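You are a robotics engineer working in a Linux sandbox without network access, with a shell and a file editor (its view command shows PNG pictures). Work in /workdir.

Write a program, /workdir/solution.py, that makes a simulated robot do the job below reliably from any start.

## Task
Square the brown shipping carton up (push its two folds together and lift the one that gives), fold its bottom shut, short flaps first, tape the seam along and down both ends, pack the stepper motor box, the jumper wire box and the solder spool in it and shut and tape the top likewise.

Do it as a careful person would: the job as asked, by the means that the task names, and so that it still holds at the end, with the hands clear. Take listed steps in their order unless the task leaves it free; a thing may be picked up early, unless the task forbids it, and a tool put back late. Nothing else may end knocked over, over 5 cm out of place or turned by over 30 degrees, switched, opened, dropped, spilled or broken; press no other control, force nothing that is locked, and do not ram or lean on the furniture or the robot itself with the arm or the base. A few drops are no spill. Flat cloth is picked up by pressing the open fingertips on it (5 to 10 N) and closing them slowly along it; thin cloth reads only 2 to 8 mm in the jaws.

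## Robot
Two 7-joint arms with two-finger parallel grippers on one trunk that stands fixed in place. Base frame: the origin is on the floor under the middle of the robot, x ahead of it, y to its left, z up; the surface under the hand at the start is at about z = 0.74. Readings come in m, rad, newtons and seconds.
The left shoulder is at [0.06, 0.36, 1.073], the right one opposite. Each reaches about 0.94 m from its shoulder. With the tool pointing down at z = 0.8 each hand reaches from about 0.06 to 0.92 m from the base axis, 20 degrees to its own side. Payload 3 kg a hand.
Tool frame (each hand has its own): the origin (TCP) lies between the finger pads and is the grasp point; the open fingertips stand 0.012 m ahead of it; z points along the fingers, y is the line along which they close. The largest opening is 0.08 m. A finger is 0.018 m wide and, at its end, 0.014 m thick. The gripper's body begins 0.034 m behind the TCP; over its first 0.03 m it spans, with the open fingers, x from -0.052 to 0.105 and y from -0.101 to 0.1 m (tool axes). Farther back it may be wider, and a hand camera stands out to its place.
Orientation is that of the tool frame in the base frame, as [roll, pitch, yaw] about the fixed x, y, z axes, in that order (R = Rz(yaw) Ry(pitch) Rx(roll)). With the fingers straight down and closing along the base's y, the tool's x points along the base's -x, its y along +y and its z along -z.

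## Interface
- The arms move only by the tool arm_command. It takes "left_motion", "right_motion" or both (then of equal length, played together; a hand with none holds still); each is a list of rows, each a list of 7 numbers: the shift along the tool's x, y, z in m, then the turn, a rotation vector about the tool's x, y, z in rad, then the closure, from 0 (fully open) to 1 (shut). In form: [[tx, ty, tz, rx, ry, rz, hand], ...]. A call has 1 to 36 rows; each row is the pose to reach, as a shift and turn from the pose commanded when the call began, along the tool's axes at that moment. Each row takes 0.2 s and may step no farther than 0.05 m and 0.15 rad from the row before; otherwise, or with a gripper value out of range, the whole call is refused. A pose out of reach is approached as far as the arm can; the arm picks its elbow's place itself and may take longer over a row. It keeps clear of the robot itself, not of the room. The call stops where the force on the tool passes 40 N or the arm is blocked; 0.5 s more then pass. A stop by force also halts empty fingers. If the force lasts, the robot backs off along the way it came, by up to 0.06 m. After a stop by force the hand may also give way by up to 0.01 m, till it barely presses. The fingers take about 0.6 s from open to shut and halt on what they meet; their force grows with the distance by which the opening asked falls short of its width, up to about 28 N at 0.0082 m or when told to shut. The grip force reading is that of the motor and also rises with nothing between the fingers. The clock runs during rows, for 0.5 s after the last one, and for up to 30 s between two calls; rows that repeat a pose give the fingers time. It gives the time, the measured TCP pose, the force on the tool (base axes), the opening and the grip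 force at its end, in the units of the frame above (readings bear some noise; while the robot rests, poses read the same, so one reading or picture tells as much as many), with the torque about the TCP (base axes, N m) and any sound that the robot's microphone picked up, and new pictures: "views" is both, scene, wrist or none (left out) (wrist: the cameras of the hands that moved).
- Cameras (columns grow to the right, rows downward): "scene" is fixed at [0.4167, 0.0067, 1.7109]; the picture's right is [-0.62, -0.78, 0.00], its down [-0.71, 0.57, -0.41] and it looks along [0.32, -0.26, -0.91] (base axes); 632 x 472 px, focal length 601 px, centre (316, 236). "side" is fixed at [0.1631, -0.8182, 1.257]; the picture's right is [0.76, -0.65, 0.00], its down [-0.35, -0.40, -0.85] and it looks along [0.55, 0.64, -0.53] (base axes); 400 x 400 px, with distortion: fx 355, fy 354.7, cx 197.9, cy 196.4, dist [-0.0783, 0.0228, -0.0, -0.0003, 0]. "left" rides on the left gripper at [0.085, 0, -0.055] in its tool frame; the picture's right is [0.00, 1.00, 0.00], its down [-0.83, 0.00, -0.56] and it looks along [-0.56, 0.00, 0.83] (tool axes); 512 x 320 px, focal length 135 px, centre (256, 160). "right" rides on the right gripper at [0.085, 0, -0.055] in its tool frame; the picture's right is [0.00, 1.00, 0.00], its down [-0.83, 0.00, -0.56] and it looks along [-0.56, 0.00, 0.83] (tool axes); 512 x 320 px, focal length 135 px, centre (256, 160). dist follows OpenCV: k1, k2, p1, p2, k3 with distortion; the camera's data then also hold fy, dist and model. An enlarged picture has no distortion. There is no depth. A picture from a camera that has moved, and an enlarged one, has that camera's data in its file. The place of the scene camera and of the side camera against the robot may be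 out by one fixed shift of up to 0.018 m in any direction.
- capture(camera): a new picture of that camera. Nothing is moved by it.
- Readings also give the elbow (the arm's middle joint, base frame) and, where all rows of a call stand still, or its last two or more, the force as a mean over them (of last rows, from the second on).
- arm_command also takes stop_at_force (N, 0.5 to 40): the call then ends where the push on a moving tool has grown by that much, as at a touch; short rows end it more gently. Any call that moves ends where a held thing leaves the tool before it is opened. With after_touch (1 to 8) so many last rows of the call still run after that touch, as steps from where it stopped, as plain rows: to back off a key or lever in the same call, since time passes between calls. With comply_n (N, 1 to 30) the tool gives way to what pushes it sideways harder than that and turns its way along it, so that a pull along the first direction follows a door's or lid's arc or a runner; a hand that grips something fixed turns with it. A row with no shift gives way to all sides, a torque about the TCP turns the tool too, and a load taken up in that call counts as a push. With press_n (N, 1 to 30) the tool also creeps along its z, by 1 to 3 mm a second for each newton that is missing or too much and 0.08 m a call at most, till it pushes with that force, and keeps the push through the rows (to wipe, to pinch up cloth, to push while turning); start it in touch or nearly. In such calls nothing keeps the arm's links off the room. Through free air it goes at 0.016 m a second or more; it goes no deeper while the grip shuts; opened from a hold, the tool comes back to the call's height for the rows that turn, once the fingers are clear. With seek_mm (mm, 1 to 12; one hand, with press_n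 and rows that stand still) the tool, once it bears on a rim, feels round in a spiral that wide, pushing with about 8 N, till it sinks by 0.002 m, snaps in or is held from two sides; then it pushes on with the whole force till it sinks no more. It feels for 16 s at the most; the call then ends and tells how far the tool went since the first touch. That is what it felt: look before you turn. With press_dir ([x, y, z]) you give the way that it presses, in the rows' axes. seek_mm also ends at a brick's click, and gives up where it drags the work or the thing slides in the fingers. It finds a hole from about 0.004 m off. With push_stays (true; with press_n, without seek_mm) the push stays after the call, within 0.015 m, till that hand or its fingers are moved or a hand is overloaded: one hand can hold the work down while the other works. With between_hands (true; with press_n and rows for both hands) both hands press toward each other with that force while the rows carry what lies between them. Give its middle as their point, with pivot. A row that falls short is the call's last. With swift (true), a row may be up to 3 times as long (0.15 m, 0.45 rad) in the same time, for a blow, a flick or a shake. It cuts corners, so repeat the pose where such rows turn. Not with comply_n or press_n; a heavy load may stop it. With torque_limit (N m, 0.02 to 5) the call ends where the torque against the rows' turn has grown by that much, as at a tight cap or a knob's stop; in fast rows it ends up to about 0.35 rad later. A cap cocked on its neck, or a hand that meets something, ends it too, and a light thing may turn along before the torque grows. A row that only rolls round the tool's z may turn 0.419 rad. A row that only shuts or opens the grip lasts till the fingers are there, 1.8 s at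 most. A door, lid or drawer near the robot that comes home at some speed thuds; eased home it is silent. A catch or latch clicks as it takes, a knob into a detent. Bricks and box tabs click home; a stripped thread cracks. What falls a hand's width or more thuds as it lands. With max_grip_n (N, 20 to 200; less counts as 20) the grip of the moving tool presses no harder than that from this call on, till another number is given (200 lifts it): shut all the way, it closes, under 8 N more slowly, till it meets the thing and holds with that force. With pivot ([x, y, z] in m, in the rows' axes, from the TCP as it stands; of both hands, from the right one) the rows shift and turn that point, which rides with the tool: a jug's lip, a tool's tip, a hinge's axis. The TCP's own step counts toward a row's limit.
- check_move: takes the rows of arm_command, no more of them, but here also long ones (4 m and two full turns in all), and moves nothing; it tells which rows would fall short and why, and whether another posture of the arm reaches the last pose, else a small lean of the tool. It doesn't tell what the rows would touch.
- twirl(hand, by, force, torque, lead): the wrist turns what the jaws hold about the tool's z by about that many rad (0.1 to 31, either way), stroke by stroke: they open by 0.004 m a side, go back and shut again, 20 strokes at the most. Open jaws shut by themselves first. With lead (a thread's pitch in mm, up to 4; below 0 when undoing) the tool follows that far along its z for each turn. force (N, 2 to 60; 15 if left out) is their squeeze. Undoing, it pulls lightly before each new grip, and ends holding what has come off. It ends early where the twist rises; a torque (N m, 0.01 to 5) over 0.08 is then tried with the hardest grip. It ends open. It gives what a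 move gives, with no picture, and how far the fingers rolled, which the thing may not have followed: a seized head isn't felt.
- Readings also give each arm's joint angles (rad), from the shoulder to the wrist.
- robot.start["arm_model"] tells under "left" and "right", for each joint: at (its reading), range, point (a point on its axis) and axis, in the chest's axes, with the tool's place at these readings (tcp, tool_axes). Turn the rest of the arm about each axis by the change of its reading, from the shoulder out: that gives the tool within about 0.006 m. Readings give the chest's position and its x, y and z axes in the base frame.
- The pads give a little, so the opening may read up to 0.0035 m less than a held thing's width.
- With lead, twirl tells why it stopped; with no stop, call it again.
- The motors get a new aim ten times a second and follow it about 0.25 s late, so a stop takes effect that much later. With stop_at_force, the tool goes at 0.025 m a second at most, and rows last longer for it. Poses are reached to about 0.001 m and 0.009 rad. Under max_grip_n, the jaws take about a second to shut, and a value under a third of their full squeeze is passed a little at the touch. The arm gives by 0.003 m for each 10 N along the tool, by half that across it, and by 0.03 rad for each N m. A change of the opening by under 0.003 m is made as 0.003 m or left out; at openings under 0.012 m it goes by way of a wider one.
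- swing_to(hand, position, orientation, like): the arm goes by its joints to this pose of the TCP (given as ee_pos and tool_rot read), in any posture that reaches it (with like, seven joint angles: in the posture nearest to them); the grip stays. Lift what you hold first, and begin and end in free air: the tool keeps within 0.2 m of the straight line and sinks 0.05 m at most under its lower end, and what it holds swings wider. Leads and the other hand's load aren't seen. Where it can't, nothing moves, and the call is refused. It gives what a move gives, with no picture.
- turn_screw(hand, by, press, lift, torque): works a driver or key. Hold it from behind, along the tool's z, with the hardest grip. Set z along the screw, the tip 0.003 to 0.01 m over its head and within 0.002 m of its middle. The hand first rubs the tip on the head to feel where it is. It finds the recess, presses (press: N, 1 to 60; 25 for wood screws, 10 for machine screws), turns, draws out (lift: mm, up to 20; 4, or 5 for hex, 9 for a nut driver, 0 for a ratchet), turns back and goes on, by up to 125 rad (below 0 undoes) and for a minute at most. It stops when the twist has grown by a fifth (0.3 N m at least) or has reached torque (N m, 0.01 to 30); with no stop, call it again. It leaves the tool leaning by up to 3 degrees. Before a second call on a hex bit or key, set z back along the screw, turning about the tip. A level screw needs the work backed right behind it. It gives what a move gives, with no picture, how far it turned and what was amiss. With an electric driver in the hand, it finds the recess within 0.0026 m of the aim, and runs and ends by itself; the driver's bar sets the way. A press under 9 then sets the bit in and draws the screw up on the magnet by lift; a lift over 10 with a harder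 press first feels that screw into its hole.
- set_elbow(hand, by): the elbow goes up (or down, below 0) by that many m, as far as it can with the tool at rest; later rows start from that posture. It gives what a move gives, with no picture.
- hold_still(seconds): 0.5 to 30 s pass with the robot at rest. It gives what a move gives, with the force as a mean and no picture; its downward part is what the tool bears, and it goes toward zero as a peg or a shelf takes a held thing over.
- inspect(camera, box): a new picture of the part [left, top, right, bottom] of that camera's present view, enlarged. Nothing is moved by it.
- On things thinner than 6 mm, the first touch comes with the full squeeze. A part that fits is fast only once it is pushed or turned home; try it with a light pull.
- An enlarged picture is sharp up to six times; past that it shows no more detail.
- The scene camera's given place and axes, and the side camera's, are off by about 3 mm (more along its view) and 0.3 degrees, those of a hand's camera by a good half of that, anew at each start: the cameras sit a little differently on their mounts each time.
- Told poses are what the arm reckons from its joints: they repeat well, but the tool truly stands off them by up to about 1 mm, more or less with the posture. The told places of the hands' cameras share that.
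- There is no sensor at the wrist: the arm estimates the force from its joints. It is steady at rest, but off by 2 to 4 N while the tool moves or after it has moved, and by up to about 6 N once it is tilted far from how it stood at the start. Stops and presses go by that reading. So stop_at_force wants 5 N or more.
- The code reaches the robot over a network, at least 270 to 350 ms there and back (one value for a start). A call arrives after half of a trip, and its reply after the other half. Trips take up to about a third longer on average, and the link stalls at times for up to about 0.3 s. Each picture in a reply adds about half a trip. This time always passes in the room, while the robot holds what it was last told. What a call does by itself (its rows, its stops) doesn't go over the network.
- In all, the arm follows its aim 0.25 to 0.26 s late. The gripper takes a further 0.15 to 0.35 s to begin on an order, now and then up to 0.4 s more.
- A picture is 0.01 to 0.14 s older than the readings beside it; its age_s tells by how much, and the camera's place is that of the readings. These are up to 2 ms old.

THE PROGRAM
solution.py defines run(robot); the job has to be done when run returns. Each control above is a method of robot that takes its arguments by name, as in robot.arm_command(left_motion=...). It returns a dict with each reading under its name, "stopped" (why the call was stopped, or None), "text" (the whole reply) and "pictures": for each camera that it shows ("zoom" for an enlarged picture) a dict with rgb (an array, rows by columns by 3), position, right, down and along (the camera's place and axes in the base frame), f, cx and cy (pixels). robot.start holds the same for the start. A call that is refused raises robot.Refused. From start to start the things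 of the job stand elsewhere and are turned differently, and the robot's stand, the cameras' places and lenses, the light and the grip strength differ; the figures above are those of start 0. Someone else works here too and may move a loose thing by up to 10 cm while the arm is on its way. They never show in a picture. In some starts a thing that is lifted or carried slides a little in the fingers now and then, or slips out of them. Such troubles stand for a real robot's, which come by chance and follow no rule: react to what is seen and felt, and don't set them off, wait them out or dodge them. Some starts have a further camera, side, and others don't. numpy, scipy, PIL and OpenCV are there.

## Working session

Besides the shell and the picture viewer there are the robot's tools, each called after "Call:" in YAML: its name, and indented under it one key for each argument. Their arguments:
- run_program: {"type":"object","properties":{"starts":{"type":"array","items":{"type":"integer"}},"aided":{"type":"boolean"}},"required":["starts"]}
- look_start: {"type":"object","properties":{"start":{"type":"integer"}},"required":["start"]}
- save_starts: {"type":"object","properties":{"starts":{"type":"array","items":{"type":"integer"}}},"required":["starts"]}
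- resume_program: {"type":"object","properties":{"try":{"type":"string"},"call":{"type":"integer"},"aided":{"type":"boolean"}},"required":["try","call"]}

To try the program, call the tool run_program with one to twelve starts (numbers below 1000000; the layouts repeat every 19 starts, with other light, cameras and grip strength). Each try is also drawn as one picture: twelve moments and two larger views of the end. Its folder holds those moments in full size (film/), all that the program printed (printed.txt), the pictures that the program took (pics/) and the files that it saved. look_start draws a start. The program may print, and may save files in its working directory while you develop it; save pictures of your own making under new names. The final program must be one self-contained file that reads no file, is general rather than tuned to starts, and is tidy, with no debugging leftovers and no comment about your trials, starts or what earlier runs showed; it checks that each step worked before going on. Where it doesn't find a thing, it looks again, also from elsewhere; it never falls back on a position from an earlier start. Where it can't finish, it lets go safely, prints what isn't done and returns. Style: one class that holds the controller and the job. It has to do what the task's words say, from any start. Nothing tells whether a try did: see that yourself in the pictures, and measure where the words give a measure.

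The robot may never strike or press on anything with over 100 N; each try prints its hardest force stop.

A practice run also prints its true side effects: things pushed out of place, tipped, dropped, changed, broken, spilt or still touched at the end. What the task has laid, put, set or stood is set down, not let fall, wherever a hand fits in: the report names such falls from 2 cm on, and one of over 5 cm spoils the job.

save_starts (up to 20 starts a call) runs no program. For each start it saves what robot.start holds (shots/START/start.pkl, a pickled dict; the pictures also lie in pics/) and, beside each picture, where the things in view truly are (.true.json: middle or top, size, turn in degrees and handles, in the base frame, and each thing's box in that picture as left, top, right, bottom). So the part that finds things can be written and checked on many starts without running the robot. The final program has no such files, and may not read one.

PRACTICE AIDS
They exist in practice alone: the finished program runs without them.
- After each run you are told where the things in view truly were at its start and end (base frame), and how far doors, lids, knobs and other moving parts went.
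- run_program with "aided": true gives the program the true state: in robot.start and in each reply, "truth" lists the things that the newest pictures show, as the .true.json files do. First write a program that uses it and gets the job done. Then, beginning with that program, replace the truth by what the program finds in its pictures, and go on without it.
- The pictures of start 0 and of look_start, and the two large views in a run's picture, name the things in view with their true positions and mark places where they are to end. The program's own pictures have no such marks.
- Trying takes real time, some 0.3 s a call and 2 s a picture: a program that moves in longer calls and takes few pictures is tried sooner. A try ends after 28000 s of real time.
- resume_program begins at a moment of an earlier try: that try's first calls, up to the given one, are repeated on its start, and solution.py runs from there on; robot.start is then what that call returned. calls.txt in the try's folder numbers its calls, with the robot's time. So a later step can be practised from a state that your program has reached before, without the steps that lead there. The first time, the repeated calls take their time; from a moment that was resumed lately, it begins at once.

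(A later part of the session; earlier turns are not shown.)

```bash
cd /workdir; cat src/4_steps.py
```

```text
    # ------------------------------------------------------------------ the flat carton

    def drag_flat(self, centre, goal):
        """Slides the flat carton to the goal under the right hand's open fingertips."""
        press, end = centre + Z * 0.019, goal + Z * 0.019
        self.move(right=(press + Z * 0.15, down(0), 0))
        self.confirm()
        self.move(right=[(press + Z * 0.04,), (press + Z * 0.012, None, None, 0.07), (press, None, None, 0.015)])
        self.move(right=[(end,), (end + Z * 0.12,)], speed=0.12)

    def turn_flat(self, centre, angle):
        """Slides and turns the flat carton along its path under both hands' fingertips."""
        path = flat_path(centre, angle)
        middle = (path[0][1] + path[-1][1]) / 2

        def hands(place, turn, height):
            return [(place + rot(Z, turn - middle) @ Y * side * 0.1 + Z * height, down(turn - middle - side * 90), 0.7)
                    for side in SIDES.values()]

        self.move_both([hands(*path[0], 0.15), hands(*path[0], 0.09)])
        self.confirm()
        self.move_both(paced(0.1, hands(*path[0], 0.031)) + paced(0.015, hands(*path[0], 0.0195)))
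        self.move_both([hands(*pose, 0.0195) for pose in path[1:]], speed=0.1)
        self.move_both([hands(*path[-1], 0.15)])

    def square_up(self, centre, angle, risen=0):
        """Pushes the two folds together, lifts the right one and bends the creases past square.

        centre is that of the carton when flat, risen the angle by which its short walls stand already.
        """
        u = rot(Z, angle) @ X
        across = np.cross(Z, u)
        fixed = centre + u * FLAT_LENGTH / 2
        crease = fixed - u * 0.22
        upright = frame(-Z, u), frame(-Z, -u)

        def beside(clear, height):
            return [(centre + side * u * (FLAT_LENGTH / 2 + clear) + Z * height, axes, 0.3)
                    for side, axes in zip(SIDES.values(), upright)]

        def hands(wall, push=0.0):
            give = u * push / 2400
            tilt = rot(across, np.interp(wall, [20, 45], [0, 22]))
            room = max(0, 0.019 - 0.068 * cos(wall) / sin(wall)) + max(0, wall - 112) * 0.0012
            stop = fixed + u * (0.018 + room) - give + Z * 0.003 + tilt @ (Z * TIP - u * FINGER_WIDTH / 2)
            lean = rot(across, np.interp(wall, [55, 105], [0, 35]))
            fold = crease - u * (0.15 * cos(wall) + CARD * sin(wall)) + give + Z * (CARD + WIDTH * sin(wall))
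            depth = np.interp(wall, [30, 80], [0.005, 0.017])
            return (stop, tilt @ upright[0]), (fold + lean @ (Z * (TIP - depth) - u * FINGER_WIDTH / 2), lean @ upright[1])

        if risen:
            for clear, height in ((0.04, 0.15), (0.03, 0)):
                self.move_both([[(tcp + side * u * clear + Z * height, axes, 0.3)
                                 for side, (tcp, axes) in zip(SIDES.values(), hands(risen))]])
        else:
            self.move_both([beside(0.025, 0.15), beside(0.025, 0.08)])
            self.confirm()
            self.move_both([beside(0.025, 0.04)] + paced(0.05, beside(0.025, 0.015), beside(0.007, 0.015)))
            self.move_both([hands(2, 28)], speed=0.02)
            self.move_both([hands(wall, 28) for wall in range(3, 12)], speed=0.04)
        self.move_both([hands(wall, max(2, 28 * (12 / wall) ** 1.6)) for wall in range(min(max(12, risen), 60), 61, 2)], speed=0.05)
        self.move_both([hands(wall) for wall in (*range(63, 114, 3), *range(114, 135, 2))], speed=0.08)
        self.call('hold_still', seconds=2)
        self.move(right=[(hands(wall)[1][0] + Z * 0.0006 * (134 - wall),) for wall in range(134, 85, -4)], speed=0.1)
        self.move(left=self.shifted('left', u * 0.04 + Z * 0.2) + (upright[0],),
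                  right=self.shifted('right', Z * 0.04 - u * 0.09) + (upright[1],))

    # ------------------------------------------------------------------ turning the carton

    def roll_over(self, centre, yaw, half, hold, goal, last_yaw, swing, lean):
        """Takes the carton between both hands and rolls it a quarter turn away from the robot.

        half is half its size between the hands, hold the point pressed as seen from its centre,
        goal where that centre is set down and swing the height that it needs on the way.
        """
        def hands(middle, turn, roll, clear):
            axes = rot(Z, turn) @ rot(Y, roll)
            poses = []
            for side in SIDES.values():
                tool = frame(-side * Y * cos(lean) + X * sin(lean), -X)
                tcp = touching(hold + side * Y * (half + clear), side * Y, tool, 0.55)
                poses.append((middle + axes @ tcp, axes @ tool, 0.55))
            return poses

        high = [np.r_[point[:2], TABLE + swing] for point in (centre, goal)]
        self.move_both([hands(centre + Z * 0.1, yaw, 0, 0.07)])
        self.confirm()
        self.move_both([hands(centre, yaw, 0, 0.025)])
        free = self.force('left') - self.force('right')
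        self.move_both([hands(centre, yaw, 0, -0.004)], speed=0.04)
        if (self.force('left') - self.force('right') - free) @ rot(Z, yaw) @ Y < 6:
            raise RuntimeError('the carton is not between the hands')
        self.move_both([hands(high[0], yaw, 0, -0.004)], speed=0.1)
        self.move_both([hands(high[0] + (high[1] - high[0]) * part, yaw + (last_yaw - yaw) * part, 90 * part, -0.004)
                        for part in np.linspace(0, 1, 14)[1:]] + [hands(goal + Z * 0.012, last_yaw, 90, -0.004)], speed=0.15)
        self.move_both([hands(goal, last_yaw, 90, -0.004), hands(goal, last_yaw, 90, 0.006)], speed=0.03)
        self.move_both([hands(goal, last_yaw, 90, 0.04), hands(goal + Z * 0.1, last_yaw, 90, 0.07)])

    def swivel(self, centre, yaw, rim, goal=STATION):
        """Lifts the carton by its short flaps, which holds it square, and sets it down at the goal, turned for the work."""
        def hands(part, height, closure):
            turn, middle = yaw + (STATION_YAW - yaw) * part, centre + (goal - centre) * part
            return [(middle + rot(Z, turn) @ (side * (X * LENGTH / 2 + Y * 0.012)) + Z * (rim - TABLE + height),
                     down(turn - side * 90, -5), closure) for side in SIDES.values()]

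        self.move(**{hand: self.turning(hand, pose[0], yaw - SIDES[hand] * 90, -5) for hand, pose in zip(SIDES, hands(0, 0.14, 0))})
        self.confirm()
        self.move_both([hands(0, 0.1, 0.4), hands(0, 0.056, 0.4)], speed=0.12)
        self.move_both([hands(0, 0.056, 1)] * 2, max_grip_n=20)
        self.move_both([hands(part, 0.066, 1) for part in np.linspace(0, 1, 12)], speed=0.1)
        self.move_both([hands(1, 0.056, 1)], speed=0.03)
        self.move_both([hands(1, 0.056, 0.6)] * 4 + [hands(1, 0.14, 0.6)])
        self.carton = goal, STATION_YAW

    # ------------------------------------------------------------------ flaps

    def fold_short_flaps(self, centre, yaw, rim):
        """Pushes both short flaps in, and so far down that they stay level.

        The open hands straddle the end walls, askew so as to fit between the long flaps. Their inner fingers do the work.
        """
        def hands(inward, height, lean=5):
            poses = []
            for side in SIDES.values():
                tool = rot(Z, yaw) @ rot(Y, side * lean) @ rot(X, -side * 10) @ down(-32 - side * 90)
                pad = np.array([side * (LENGTH / 2 - inward), 0, rim - TABLE - CARD + height])
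                poses.append((centre + rot(Z, yaw) @ pad - tool @ (Z * TIP - Y * OPENING / 2), tool, 0))
            return poses

        self.move(**{hand: self.turning(hand, pose[0], yaw - 32 - SIDES[hand] * 90, -10) + [pose]
                     for hand, pose in zip(SIDES, hands(-0.04, 0.11, -10))})
        self.confirm()
        self.move_both([hands(-0.04, 0.05, -6)], speed=0.12)
        self.move_both([hands(-0.02, 0.05, -3), hands(0.005, 0.045, 0), hands(0.03, 0.033), hands(0.035, 0)], speed=0.06)
        self.move_both([hands(0.033, -0.02), hands(0.025, -0.031), hands(0.017, -0.035)], speed=0.03)
        self.call('hold_still', seconds=5)
        self.move_both([hands(0.033, -0.02), hands(0.03, 0.02), hands(0.015, 0.12)], speed=0.15)

    def on_long_flaps(self, centre, yaw, rim, angle, reach, tool, face, push=0.0, closure=0.0):
        """Both hands on the outer (face 1) or inner (face -1) faces of the long flaps."""
        axes = rot(Z, yaw)
        poses = []
        for side in SIDES.values():
            along = Z * cos(angle) - side * Y * sin(angle)
            normal = face * (side * Y * cos(angle) + Z * sin(angle))
            point = side * Y * WIDTH / 2 + Z * (rim - TABLE) + along * reach + normal * (CARD / 2 - push / STIFFNESS)
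            poses.append((centre + axes @ touching(point, normal, tool(side), closure), axes @ tool(side), closure))
        return poses

    def spread_long_flaps(self, centre, yaw, rim):
        """Bends both long flaps outwards, so that a hand fits into the carton."""
        def hands(angle, reach=0.06, push=0.0):
            return self.on_long_flaps(centre, yaw, rim, angle, reach, lambda side: down(-side * 90, -20), -1, push)

        self.move_both([hands(9, 0.14)])
        self.confirm()
        self.move_both([hands(17, 0.058)])
        self.move_both([hands(angle, 0.056, 5) for angle in range(0, -111, -10)], speed=0.08)
        self.move_both([hands(-70), hands(-35), hands(-25, 0.14)], speed=0.15)

    def fold_long_flaps(self, centre, yaw, rim, first):
        """Pushes both long flaps from the angle first until they lie shut."""
        def hands(angle, push=0.0):
            pitch = np.interp(angle, [60, 90], [60, 55])
            reach = np.interp(angle, [0, 30, 60, 90], [0.06, 0.055, 0.045, 0.04])
            return self.on_long_flaps(centre, yaw, rim, angle, reach, lambda side: down(side * 90, pitch), 1, push)

        self.move_both([[(p + Z * 0.1, axes, closure) for p, axes, closure in hands(first, -130)]])
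        self.confirm()
        self.move_both([hands(first, -70)])
        self.move_both([hands(angle, 3) for angle in np.linspace(first, 30, 10)], speed=0.07)
        self.move_both([hands(angle, 8) for angle in range(40, 91, 10)], speed=0.06)
        self.move_both([hands(90, -130), [(p + Z * 0.1,) for p, _, _ in hands(10, -130)]], speed=0.15)

    def hold_flaps_shut(self, centre, yaw, rim):
        """The left hand presses both long flaps shut at the carton's near end."""
        axes = down(yaw, -8)
        tcp = touching(centre + rot(Z, yaw) @ X * -0.09 + Z * (rim - TABLE + CARD / 2), Z, axes, 0)
        self.move(left=(tcp + Z * 0.11, axes, 0))
        self.confirm()
        self.move(left=(tcp + Z * 0.055,))
        self.move(left=[(tcp + Z * height, None, closure) for height, closure in (
            (0.042, 0.15), (0.032, 0.3), (0.02, 0.4), (-0.005, 0.45))], speed=0.035)

    # ------------------------------------------------------------------ tape

    def slide_gun(self, place, goals, yaw, lean):
        """Presses the right hand's fingertips on the side of the gun's roll and draws it along the goals."""
        press = touching(Z * 0.052, Z, down(yaw, lean), 0.55)
        self.move(right=self.turning('right', place + press + Z * 0.2, yaw, lean) + [(place + press + Z * 0.08, None, 0.55)])
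        place = place + self.confirm(['right'], 0.02)
        self.move(right=[(place + press + Z * 0.015, None, None, 0.08), (place + press, None, None, 0.015)])
        self.move(right=[(goal + press,) for goal in goals], speed=0.08)
        self.move(right=self.shifted('right', Z * 0.15))
        self.gun = goals[-1], self.gun[1]

    def steer_gun(self, place, yaw):
        """Grips the handle of the gun that lies on its plate, and turns it on the table."""
        backwards = 0 if -80 < yaw < 180 else 180
        turns = np.linspace(hand_yaw('right', yaw + backwards), GUN_YAW + backwards, 13)
        self.move(right=self.turning('right', gun_grip(place, yaw) + Z * 0.13, turns[0]))
        place = place + self.confirm(['right'], 0.02)
        self.move(right=[(gun_grip(place, yaw) + Z * 0.04, None, 0.2), (gun_grip(place, yaw), None, None, 0.06)])
        self.move(right=[(None, None, 1)] * 2, max_grip_n=20)
        self.move(right=[(gun_grip(place, turn - backwards), down(turn)) for turn in turns], turn=0.5)
        self.release('right', 0.2)
        self.move(right=self.shifted('right', Z * 0.12))
        self.gun = place, GUN_YAW

    def topple_gun(self, place, yaw, turn):
        """Pinches the roll of the gun that stands on edge, draws it into the open and lays it over onto its plate."""
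        def hand(angle, height=0.108):
            tilt = rot(np.cross(Z, plate), angle)
            return CLEARING - plate * 0.051 + tilt @ (Z * height - plate * 0.029), tilt @ down(GUN_YAW)

        first = 30 + wrap(yaw - 30, 180)
        plate = rot(Z, yaw - first + GUN_YAW + turn) @ X
        outward = (place - SHOULDER * [1, -1, 1]) * (X + Y)
        reach_out = rot(np.cross(outward, Z), np.interp(np.linalg.norm(outward), [0.76, 0.87], [0, 30]))
        self.move(right=self.turning('right', place + Z * 0.26 - unit(outward) * 0.05, first)[:-1]
                  + [(place + Z * 0.108 + reach_out @ Z * 0.152, reach_out @ down(first))])
        place = place + self.confirm(['right'], 0.02)
        self.move(right=[(place + Z * 0.108 + reach_out @ Z * 0.05,), (place + Z * 0.108, None, None, 0.06)])
        self.move(right=[(None, None, 1)] * 2, max_grip_n=20)
        self.move(right=[hand(angle) for angle in range(0, 46, 9)], speed=0.07, turn=0.5)
        self.release('right', 0)
        self.move(right=[hand(45, 0.17) + (None, 0.06), hand(0, 0.23)])
        self.gun = CLEARING, yaw - first + GUN_YAW

    def flip_gun(self, place, yaw):
        """Hangs the gun that lies plate up from its tail, and lays it down the other way, trailing its nose."""
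        def hand(along, height, lean=0.0):
            return CLEARING + rot(Z, GUN_YAW) @ X * way * along + Z * height, down(GUN_YAW, -way * lean)

        tail = place + rot(Z, yaw) @ np.array([-0.167, 0.029, 0.029])
        first = 30 + wrap(yaw - 30, 180)
        way = -round(cos(yaw - first))
        self.move(right=self.turning('right', tail + Z * 0.2, first))
        tail = tail + self.confirm(['right'], 0.02)
        self.move(right=[(tail + Z * 0.04, None, 0.2), (tail, None, None, 0.06)])
        self.move(right=[(None, None, 1)] * 2, max_grip_n=20)
        self.move(right=[((tail + place) / 2 + Z * 0.2,), (place + Z * 0.32,), hand(0.05, 0.32)], speed=0.1, turn=0.5)
        self.move(right=[(None, None, 1)] * 2, max_grip_n=200)
        self.move(right=[hand(0.05, 0.32, 28), hand(0.05, 0.283, 28), hand(-0.05, 0.245, 20), hand(-0.14, 0.15),
                         hand(-0.173, 0.045), hand(-0.175, 0.029) + (None, 0.03)], speed=0.08, turn=0.4)
        self.release('right', 0.2)
        self.move(right=self.shifted('right', Z * 0.15))
        self.gun = CLEARING, GUN_YAW + 90 - 90 * way

    def take_gun(self):
        """Looks at the gun from close by, grips its handle and lifts it."""
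        above = gun_grip(*self.gun) + Z * 0.13
        self.move(right=(above, down(self.gun[1]), 0))
        place, yaw, turn = self.find_gun(['right'])
        grip = gun_grip(place, yaw)
        if turn or np.linalg.norm(grip + Z * 0.13 - self.aim['right'][0]) > 0.02:
            raise RuntimeError('the tape gun has been moved')
        self.gun_home = self.gun_home or self.gun
        self.move(right=[(grip + Z * 0.03, down(yaw, GUN_LEAN), 0.2), (grip + Z * 0.008, None, None, 0.06), (grip, None, None, 0.02)])
        self.seize('right', 200)
        self.carry('right', [(grip + Z * 0.02, None, None, 0.05), (grip + Z * 0.07, None, None, 0.12)])

    def carry_gun(self, path):
        """Carries the gun and makes sure that it has not slid: its handle has to darken the top of the hand's picture."""
        self.carry('right', path)
        green = self.call('capture', camera='right')['pictures']['right']['rgb'][..., 1]
        rows, columns = green.shape
        if np.median(green[:rows // 2, columns * 2 // 5:columns * 3 // 5]) > green.mean() / 3:
            raise RuntimeError('the tape gun has slid in the fingers')

    def gun_off_carton(self):
        """Waypoints that take the hanging gun off the carton, wherever its roller is."""
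        (centre, yaw), (tcp, axes) = self.carton, self.aim['right']
        roller = tcp + axes @ down(0, GUN_LEAN).T @ (GUN_ROLLER - GUN_GRIP)
        along, aside, height = (roller - centre) @ rot(Z, yaw)
        out, clear = rot(Z, yaw) @ X * np.sign(along) * 0.02, RIM_BOTTOM_UP - TABLE + 0.04
        return [(tcp + out, None, None, 0.06), (tcp + out + Z * max(0, clear - height),),
                gun_pose(centre, yaw, np.clip(along, -0.05, 0.05), clear, 0, aside=-0.23)] * bool(aside > -0.18)

    def put_gun_back(self):
        grip, axes = gun_grip(*self.gun_home), down(self.gun_home[1], GUN_LEAN)
        hanging = self.gun_off_carton() + [(GUN_WAY,), (GUN_WAY, axes)] if self.aim['right'][1][2, 2] > -0.9 else []
        self.carry('right', hanging + [(grip + Z * 0.07, axes), (grip + Z * 0.015, None, None, 0.06), (grip, None, None, 0.025)])
        self.release('right', 0.2)
        self.move(right=self.shifted('right', Z * 0.12))
        self.gun = self.gun_home

    def steady_carton(self, top, yaw):
        """The left hand makes way for the gun and presses on the carton's edge instead."""
        axes = rot(Z, yaw)
        tool = axes @ down(-90, -35)
        edge = touching(top + axes @ np.array([0.02, WIDTH / 2 - 0.015, 0]), Z, tool, 0)
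        self.move(left=[self.shifted('left', Z * 0.04 - axes @ X * 0.02), (top + axes @ np.array([-0.1, 0.14, 0.08]),),
                        (edge + axes @ Y * 0.06 + Z * 0.05, tool, 0), (edge + Z * 0.012,)])
        self.move(left=(edge - Z * 0.006,), speed=0.03)

    def run_tape(self, centre, yaw, rim):
        """Rolls tape up the far wall, along the seam and down the near wall, and cuts it there.

        The seam counts as taped if the tape was heard to run all the way in one piece.
        """
        top = centre + Z * (rim - TABLE + CARD / 2)
        end, radius, gun = (LENGTH + CARD) / 2, ROLLER_RADIUS, partial(gun_pose, top, yaw)
        wall = end + radius

        def roll(*poses, speed=0.03):
            self.heard = ''
            self.move(right=[gun(*pose) for pose in poses], speed=speed, turn=0.25)
            return self.heard

        self.carry_gun([(GUN_WAY,), (GUN_WAY, gun(0, 0, 0)[1]), gun(0.05, 0.03, 0, aside=-0.2)])
        self.carry_gun([gun(wall + 0.023, 0.03, 0) + (None, 0.12), gun(wall + 0.018, -TAIL, 0)])
        weight = self.force('right')[2]
        for wind in (5, 7, 9):
            if 'rip' in roll((wall, -TAIL, 0), (wall, -TAIL, 0, -wind), (wall, -0.022, 3, -wind - 3)):
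                break
            roll((wall + 0.012, -0.022, 3), (wall + 0.012, -TAIL, 0), speed=0.06)
        else:
            raise RuntimeError('the tape does not take hold')
        seam = roll((wall, -0.015, 5, -wind - 4), (wall, -0.004, 8, -4), (end + 0.002, 0.004, 14), (end, radius, 18),
                    (end - 0.022, radius, 20), (end - 0.022, radius - 0.002, 20))
        gun = partial(gun, shorter=np.clip((7 + weight - self.force('right')[2]) / STIFFNESS, -0.004, 0.003))
        seam += roll((end - 0.022, radius - 0.002, 20), speed=0.02)
        self.steady_carton(top, yaw)
        seam += roll((0.03, 0.008, 28), (0.04 - end, 0.007, 42), (-end, 0.007, 58), speed=0.07)
        seam += roll((-end - 0.008, 0.006, 60), (-wall - 0.004, 0.001, 66), (-wall - 0.004, -0.004, 72))
        for wind in (3, 6, 9):
            seam += roll((-wall, -0.009, 73, wind), (-wall, -0.02, 73, wind + 1))
            if 'rip' in roll((-wall, -TAIL, 73, wind + 3)):
                self.taped = rim if seam.count('rip') > 3 and 'snap' not in seam else None
                break
            roll((-wall - 0.006, -TAIL, 73), (-wall - 0.006, -0.009, 73), speed=0.06)
        roll((-wall, -TAIL, 60, 2), (-wall, 0.002 - TAIL, 48, 2))
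        for out, tilt in ((0.006, 38), (0.004, 30), (0.002, 22)):
            if 'snap' in roll((-end - out, 0.007 - TAIL, tilt)):
                break
```

```bash
cd /workdir; cat src/5_items.py src/6_job.py src/7_run.txt
```

```text
    # ------------------------------------------------------------------ the things to pack

    def things_besides(self, name):
        return [(*self.items[other], SIZES[other]) for other in self.items if other != name]

    def best_grasp(self, name, boxes, lean):
        """The left hand's easiest (yaw, lean) on a thing, or None."""
        place, yaw = self.items[name]
        room, yaw = max((ease('left', place + grip_height(name), yaw + turn, lean, boxes)
                         - abs(wrap(yaw + turn + 70)) / 1e5, yaw + turn) for turn in range(0, 360, SYMMETRY[name]))
        return (yaw, lean) if room > 0 else None

    def packing_grasp(self, name, ignored=None):
        """The grasp with which a thing can be packed when its turn has come, or None."""
        later = list(STACK)[list(STACK).index(name) + 1:]
        boxes = [(*self.items[other], SIZES[other]) for other in later if other in self.items and other != ignored]
        return self.best_grasp(name, boxes + OPEN_CARTON, STACK[name][2])

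    def room_aside(self, name, places, yaw):
        """How far a thing at these places is from where the carton is turned about and worked on."""
        points = outline(name, places, yaw)
        lane = np.array([0.5, 0, TABLE]), 0, (0.36 if name == STEPPER else 0.28, 1, 0.1)
        turning = np.linalg.norm(points - STATION, axis=-1) - 0.148
        return np.min([turning] + [distance(points, box) for box in [lane] + self.flat_lane], axis=(0, -1))

    def in_the_way(self):
        """The things that lie where the carton needs room, or where they can't be taken up for packing."""
        return [name for name in STACK
                if self.room_aside(name, *self.items[name]) < 0 or not self.best_grasp(name, OPEN_CARTON, STACK[name][2])]

    def best_spot(self, name, boxes, lean, aside):
        """(merit, place, yaw) of a free spot where a thing can be set down with this lean and is easy to pack from."""
        order = list(STACK)
        leaving = self.in_the_way() if aside else []
        later = [(*self.items[other], SIZES[other]) for other in order[order.index(name) + 1:]
                 if other in self.items and other not in leaving]
        hands = [(self.items[other][0] + grip_height(other), down(*self.packing_grasp(other, name)))
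                 for other in order[:order.index(name)] if other in self.items and self.packing_grasp(other, name)]
        best = -np.inf, None, None
        for yaw in range(-195, 31, 15):
            places = spots_to_pack_from(name, yaw)
            needed = np.minimum(ease('left', places + grip_height(name), yaw, lean, boxes),
                                np.min([distance(outline(name, places, yaw), box) for box in boxes], axis=(0, -1)) - 0.008)
            if aside:
                needed = np.minimum(needed, self.room_aside(name, places, yaw) - 0.006)
            places, needed = places[needed > 0], needed[needed > 0]
            wanted = np.min([ease('left', places + grip_height(name), yaw, STACK[name][2], later + OPEN_CARTON)]
                            + [2 * hand_clearance(point - places, axes, [(0 * Z, yaw, SIZES[name])]) - 0.004
                               for point, axes in hands], axis=0)
            merit = (np.minimum(needed, 0.012) + np.clip(wanted, -0.02, 0.012) + 0.02 * (wanted > 0.004)
                     - np.linalg.norm(places[:, :2] - PARKING[name], axis=1) / 8)
            best = max([best, *((value, place, yaw) for value, place in zip(merit, places))], key=lambda spot: spot[0])
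        return best

    def plan_shift(self, name, carton, aside):
        """A move that carries the named thing, or one that hinders its grasp, to a good spot; or None."""
        apart = {other: np.linalg.norm(self.items[other][0] - self.items[name][0]) for other in self.items}
        for mover in sorted(apart, key=apart.get):
            rest = [(*self.items[other], SIZES[other]) for other in self.items if other not in (name, mover)] + carton
            boxes = self.things_besides(mover) + carton
            grasps = filter(None, (self.best_grasp(mover, boxes, lean) for lean in LEANS))
            if apart[mover] < 0.16 and any(self.best_grasp(name, rest, lean) for lean in LEANS):
                plans = [(*self.best_spot(mover, boxes, grasp[1], aside), grasp) for grasp in grasps]
                _, place, yaw, grasp = max(plans, key=lambda plan: plan[0], default=(None,) * 4)
                if place is not None and (mover == name or np.linalg.norm(place - self.items[mover][0]) > 0.025):
                    return (mover, (place, self.items[mover][1] + yaw - grasp[0]),
                            partial(self.shift_item, mover, grasp, (place, yaw), boxes))
        return None

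    def plan_slide(self, name, carton):
        """A move that draws a thing that can't be gripped where it lies to an easier place; or None."""
        (place, yaw), boxes = self.items[name], self.things_besides(name) + carton
        shifts = np.array([rot(Z, way) @ X * length for way in range(0, 360, 15) for length in (0.03, 0.06, 0.09, 0.12)])
        shifts = shifts[(place + shifts)[:, 1] < max(place[1], 0.21) + 0.001]
        tracks = place + shifts[:, None] * np.linspace(0.2, 1, 5)[:, None]
        room = np.min([distance(outline(name, tracks, yaw), box) for box in boxes], axis=(0, 2, 3))
        gain = np.max([ease('left', place + shifts + grip_height(name), yaw + turn, lean, boxes)
                       for turn, lean in product(range(0, 360, SYMMETRY[name]), (0, 25))], axis=0)
        for shift in shifts[np.argsort(np.linalg.norm(shifts, axis=1) / 50 - gain - np.minimum(room, 0.005) * 20)[:8]]:
            if pose := best_press(place + Z * SIZES[name][2], shift, boxes):
                return name, (place + shift, yaw), partial(self.slide_item, name, shift, *pose)
        return None

    def make_way(self, waiting, carton, aside):
        """Plans moves, each (thing, its new pose, action), until no thing is waiting any more, and makes the first."""
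        items, plans = self.items, []
        for order in permutations(waiting()):
            self.items, moves = dict(items), []
            while (names := [name for name in (*order, *STACK) if name in waiting()]) and len(moves) < 7:
                move = self.plan_shift(names[0], carton, aside) or self.plan_slide(names[0], carton)
                if not move:
                    break
                moves.append(move)
                self.items[move[0]] = move[1]
            plans += [(bool(names), len(moves), moves[0])] if moves else []
            if not names and len(moves) <= len(order):
                break
        self.items = items
        if not plans:
            raise RuntimeError('a thing to pack is out of reach')
        name, pose, action = min(plans, key=lambda plan: plan[:2])[2]
        action()
        self.items[name] = pose

    def uncover(self, name):
        """Lifts the open carton aside and draws out the thing that lay under its flap."""
        (place, yaw), across = self.items[name], rot(Z, STATION_YAW) @ Y
        shift = across * np.sign((place - STATION) @ across) * 0.08
        boxes = [(centre - shift - X * 0.02, *rest) for centre, *rest in OPEN_CARTON]
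        self.swivel(*self.carton, RIM_UPRIGHT, boxes[0][0])
        self.go_home()
        if pose := best_press(place + Z * SIZES[name][2], shift, boxes + self.things_besides(name)):
            self.slide_item(name, shift, *pose)
            self.items[name] = place + shift, yaw

    def slide_item(self, name, shift, hand, yaw, lean):
        """Presses a hand's fingertips on a thing and draws it over the table."""
        point = self.items[name][0] + unit(shift) * 0.008 + Z * SIZES[name][2]
        press, back = touching(point, Z, down(yaw, lean), 0.85) - Z * 0.003, down(yaw, lean) @ Z * -0.09
        self.reach_in(hand, self.turning(hand, press + back + Z * 0.12, yaw, lean) + [(press + back, None, 0.85)])
        self.expect(name, *self.items[name])
        self.confirm([hand])
        self.move_hand(hand, [(press + back / 6, None, None, 0.07), (press, None, None, 0.015),
                              (press + shift, None, None, 0.05), (press + shift + back / 3,), (press + shift + Z * 0.2,)])

    def take_item(self, name, yaw, lean):
        """Looks at a thing from close by, grips it and lifts it a little."""
        place, first = self.items[name]
        model = partial(placed, HUES[name], height=place[2] - TABLE)
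        self.reach_in('left', self.turning('left', np.r_[place[:2], CARRY_HEIGHT], yaw, lean)
                      + [(place + grip_height(name) + Z * 0.065, None, 0)])
        (x, y, seen), sure = self.measure(model, (*place[:2], first), first_steps(name), ['left'])
        turn = wrap(seen - first, SYMMETRY[name])
        if sure > 0.45:
            self.items[name] = np.array([x, y, place[2]]), seen
        if sure <= 0.45 or np.hypot(x - place[0], y - place[1]) > 0.012 or abs(turn) > 10:
            raise RuntimeError(f'the {name} has been moved')
        tcp = self.items[name][0] + grip_height(name)
        self.move(left=[(tcp + Z * 0.065, down(yaw + turn, lean)), (tcp + Z * 0.03,), (tcp, None, None, 0.06)])
        self.taken = tcp, yaw + turn, lean
        self.seize('left', 20)
        self.carry('left', [(tcp + Z * 0.02, None, None, 0.05)])

    def set_down(self, tcp):
        """Lowers the thing in the left hand until it stands. The fingers open only a little, so as not to jam against flaps."""
        self.move(left=(tcp - Z * 0.006,), speed=0.02, stop_at_force=6, may_stop=True)
        self.release('left', 1 - (self.gap('left') + 0.008) / OPENING)
        self.move(left=[self.shifted('left', Z * 0.03) + (None, None, 0.06), (np.r_[tcp[:2], CARRY_HEIGHT], None, 0)])

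    def put_item_back(self):
        tcp, yaw, lean = self.taken
        above = np.r_[self.aim['left'][0][:2], CARRY_HEIGHT]
        self.carry('left', [(above,)] + self.turning('left', np.r_[tcp[:2], CARRY_HEIGHT], yaw, lean, lean, above)
                   + [(tcp + Z * 0.02, None, None, 0.1)])
        self.set_down(tcp)

    def shift_item(self, name, grasp, spot, boxes):
        """Carries a thing to a spot, no higher than it has to."""
        self.take_item(name, *grasp)
        start, end = self.items[name][0], spot[0]
        track = np.linspace(start, end, 30)
        in_line = [box[2][2] for box in boxes if distance(track, box).min() < 0.13]
        lift = grip_height(name) + Z * (max(in_line, default=0) + 0.018)
        self.carry('left', [(start + lift,)] + self.turning('left', end + lift, spot[1], grasp[1], grasp[1], start + lift)
                   + [(end + grip_height(name) + Z * 0.015, None, None, 0.1)])
        self.set_down(end + grip_height(name))

    def slot(self, name):
        """Where a thing belongs in the carton."""
        return self.carton[0] + rot(Z, self.carton[1]) @ Y * STACK[name][0] + Z * STACK[name][1]

    def lower_into(self, name):
        """Carries the thing in the left hand into the carton."""
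        tcp, lean = self.slot(name) + grip_height(name), STACK[name][2]
        above = np.r_[self.aim['left'][0][:2], CARRY_HEIGHT]
        self.carry('left', [(above,)] + self.turning('left', np.r_[tcp[:2], CARRY_HEIGHT], self.carton[1] - 90, lean, self.taken[2], above))
        self.carry('left', [(tcp + Z * 0.075, None, None, 0.15), (tcp + Z * 0.045, None, None, 0.04)])
        self.set_down(tcp)

    def find_inside(self, name):
        """Looks down into the carton. Gives the thing's (place, yaw) if it lies in there."""
        (centre, yaw), slot = self.carton, self.slot(name)
        model, steps = partial(placed, LOOKS[name]), (*first_steps(name), 0)
        self.move(left=self.turning('left', np.r_[slot[:2], CARRY_HEIGHT], yaw - 90, STACK[name][2]))
        found, sure = self.measure(model, [(*slot[:2], yaw + turn, slot[2] - TABLE) for turn in range(0, 360, 90)], steps, ['left'])
        if sure < 0.65:
            floors = [(0.0035 + 0.03 * layer,) for layer in range(list(STACK).index(name) + 1)]
            found, sure = self.search(model, floors, steps, 'left', (), (centre, yaw, (LENGTH, WIDTH, HEIGHT)))
        if sure > (0.6 if name == STEPPER else 0.25):           # the stepper box has its colours in common with the others
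            return np.r_[found[:2], TABLE + found[3]], found[2]
        return None

    # ------------------------------------------------------------------ the job
    # Each stage first looks. It tells True if it sees its work done, and otherwise works on it.

    def lay_ready(self):
        """Moves the things out of the way, and then the flat carton into place."""
        centre, angle = self.flat = self.find_flat(self.flat)
        self.align_scene_camera(centre, angle)
        path = flat_path(centre, angle)
        self.flat_lane = [(*pose, (FLAT_LENGTH, FLAT_WIDTH, 0.013)) for pose in path + flat_path(*path[-1])]
        self.find_items(STACK, ['scene', 'left'])
        self.go_home()
        self.expect(FLAT, centre, angle)
        if self.in_the_way():
            self.make_way(self.in_the_way, self.flat_lane[:1], aside=True)
        elif abs(angle - 90) < 6 and np.linalg.norm(centre - FLAT_PLACE) < 0.012:
            return True
        elif np.linalg.norm((centre - SHOULDER)[:2]) > 0.77:
            self.drag_flat(centre, TURNING_PLACE)
            self.flat = TURNING_PLACE, angle
        else:
            self.turn_flat(centre, angle)
            self.flat = path[-1]

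    def square_carton(self):
        offset = X * (FLAT_LENGTH - LENGTH) / 2
        if self.lying is not None:
            middle, angle, wall = self.find_lying()
            if wall > 68:
                return True
            if wall > 12:
                return self.square_up(middle - rot(Z, angle) @ offset, angle, int(wall))
        if self.lay_ready():
            centre, angle = self.flat
            self.lying = (*(centre + rot(Z, angle) @ (offset + X * 0.015))[:2], angle, 80)
            self.square_up(centre, angle)

    def turn_bottom_up(self):
        if self.carton:
            with suppress(LookupError):
                return bool(self.find_standing(RIM_BOTTOM_UP, (0, 0)))
        middle, angle, wall = self.find_lying()
        self.carton = None
        middle = middle - rot(Z, angle) @ X * WIDTH * cos(wall) / 2 + Z * 0.0785
        self.roll_over(middle, angle - 90, 0.113, Z * 0.042, STATION + Z * 0.126, 0, 0.165, 0)
        self.carton = STATION, 90

    def line_up(self, rim, *flaps):
        """Brings the open carton to the station. Until its bottom is taped, it has to be held square too."""
        centre, yaw, skew, _, _ = self.find_standing(rim, *flaps)
        if abs(yaw - STATION_YAW) < 6 and np.linalg.norm(centre - STATION) < 0.02 and (abs(skew) < 6 or self.taped):
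            return True
        self.swivel(centre, yaw, rim)

    def open_wide(self):
        if self.line_up(RIM_UPRIGHT, (0, 0), (0, SPREAD)):
            return self.found[-1] < -35 or self.spread_long_flaps(*self.carton, RIM_UPRIGHT)

    def shut_short_flaps(self, rim, long):
        centre, yaw, _, short, _ = self.find_standing(rim, (0, long), (88, long))
        if short > 55:
            return True
        self.fold_short_flaps(centre, yaw, rim)

    def shut_long_flaps(self, rim, long):
        centre, yaw, _, _, long = self.find_standing(rim, (88, long), (88, 42))
        if long > 25:
            return True
        self.fold_long_flaps(centre, yaw, rim, int(long) - 6)

    def lay_gun_ready(self, rim):
        """A gun that has fallen is drawn into the open, laid on its plate and turned so that it can be gripped."""
        centre, turned = self.carton
        place, yaw, turn = self.find_gun(['scene', 'right'], standing_carton(rim, *centre[:2], turned, 0, 88, 45)[0][1])
        if turn in (90, 270):
            self.topple_gun(place, yaw, turn)
        elif place[1] > -0.34 or abs(yaw - GUN_YAW) > 70 and np.linalg.norm(place - CLEARING) > 0.05:
            carton = centre, turned, (LENGTH + 0.01, WIDTH + 0.01, 0.22)
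            _, *grasp = max((ease('right', place + Z * 0.064, turn, lean, [carton], 0.1) - abs(lean) / 1e4, turn, lean)
                            for turn, lean in product(range(-60, 196, 15), (0, -12, -22, 35)))
            self.slide_gun(place, [place - Y * 0.12] * bool(place[1] > -0.34) + [CLEARING], *grasp)
        elif abs(yaw - GUN_YAW) > 70 and not turn:
            self.steer_gun(place, yaw)
        elif turn:
            self.flip_gun(place, yaw)
        else:
            return True

    def tape_seam(self, rim):
        if not self.lay_gun_ready(rim):
            return False
        if self.taped == rim and (np.linalg.norm(self.gun[0] - self.gun_home[0]) > 0.025 or abs(self.gun[1] - self.gun_home[1]) > 15):
            self.take_gun()
            return self.put_gun_back()
        self.go_home()
        centre, yaw, _, _, long = self.find_standing(rim, (88, 40), (88, 88))
        if long > 75 and self.taped == rim:
            return True
        self.hold_flaps_shut(centre, yaw, rim)
        self.take_gun()
        self.run_tape(centre, yaw, rim)
        self.put_gun_back()
        self.move(left=self.shifted('left', Z * 0.1))

    def turn_upright(self):
        centre, yaw, *_ = self.find_standing(RIM_BOTTOM_UP, (90, 90))
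        self.roll_over(centre + Z * 0.126, yaw, 0.078, 0 * Z, STATION + Z * 0.113, STATION_YAW, 0.182, 15)
        self.expect(ON_END, STATION, STATION_YAW)
        self.roll_over(STATION + Z * 0.113, STATION_YAW, 0.078, Z * 0.01 - X * 0.03, STATION + Z * 0.052, STATION_YAW, 0.14, 15)
        self.carton = STATION, STATION_YAW
        self.go_home()
        return bool(self.find_standing(RIM_UPRIGHT, (0, 0)))

    def pack(self, name):
        if not self.open_wide():
            return False
        if self.brought != name:
            self.find_items(self.items, ['scene', 'left'], self.sought(*self.found)[0][1])
            self.go_home()
            along, across, _ = abs((self.items[name][0] - STATION) @ rot(Z, STATION_YAW))
            if along < 0.13 and across < 0.165:
                return self.uncover(name)
            grasp = self.packing_grasp(name)
            if not grasp:
                return self.make_way(lambda: [] if self.packing_grasp(name) else [name], OPEN_CARTON, aside=False)
            self.take_item(name, *grasp)
            self.brought = name
            self.lower_into(name)
        inside = self.find_inside(name)
        if not inside:
            self.brought = None
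            return False
        along, across, _ = (inside[0] - self.slot(name)) @ rot(Z, self.carton[1])
        if name == JUMPER or abs(across) < 0.009 or abs(along) > 0.014:
            del self.items[name]
            return True
        self.items[name] = inside
        self.take_item(name, self.carton[1] - 90, np.interp(STACK[name][0] + across, *zip(STACK[STEPPER][::2], STACK[SPOOL][::2])))
        self.lower_into(name)

    def stages(self):
        closing = {rim: [(f"fold the {end}'s short flaps", partial(self.shut_short_flaps, rim, long)),
                         (f"fold the {end}'s long flaps", partial(self.shut_long_flaps, rim, long)),
                         (f'tape the {end}', partial(self.tape_seam, rim))]
                   for rim, long, end in ((RIM_BOTTOM_UP, 0, 'bottom'), (RIM_UPRIGHT, SPREAD, 'top'))}
        return [('square the carton up', self.square_carton),
                ('turn it bottom up', self.turn_bottom_up), ('line it up', partial(self.line_up, RIM_BOTTOM_UP, (0, 0))),
                *closing[RIM_BOTTOM_UP],
                ('turn it upright', self.turn_upright), ("open the top's long flaps", self.open_wide),
                *((f'pack the {name}', partial(self.pack, name)) for name in STACK), *closing[RIM_UPRIGHT]]

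    def back_off(self):
        """Sets down what the hands hold and takes them clear."""
        for hand, put_back in (('right', self.put_gun_back), ('left', self.put_item_back)) * 2:
            if self.holds(hand):
                with suppress(RuntimeError):
                    put_back()
        for hand in filter(self.holds, SIDES):
            self.move_hand(hand, (np.r_[self.aim[hand][0][:2], TABLE + TIP],), stop_at_force=8, may_stop=True)
        self.loaded.clear()
        self.move(**{hand: [(None, None, 0)] * 3 + [self.shifted(hand, Z * 0.1 * (self.aim[hand][0][2] < 1.03))] for hand in SIDES},
                  may_stop=True)
        self.go_home()

    def see_through(self, stage):
        troubles = 0
        for _ in range(40):
            try:
                self.go_home()
                if stage():
                    return
            except (RuntimeError, self.robot.Refused) as trouble:
                print(f'Starting over, since {trouble}.')
                troubles += 4 if 'force' in str(trouble) or 'blocked' in str(trouble) else 1
                if troubles > 12:
                    break
                self.back_off()
        raise RuntimeError('it failed again and again')

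    def do_job(self):
        stages = self.stages()
        try:
            self.go_home()
            self.learn_cameras()
            while stages:
                self.see_through(stages[0][1])
                del stages[0]
            self.go_home()
        except (RuntimeError, LookupError, self.robot.Refused) as trouble:
            with suppress(RuntimeError, self.robot.Refused):
                self.back_off()
            print(f'Stopped, since {trouble}. Not done:', '; '.join(name for name, _ in stages) or 'taking the hands home')


def run(robot):
    CartonPacker(robot).do_job()
```

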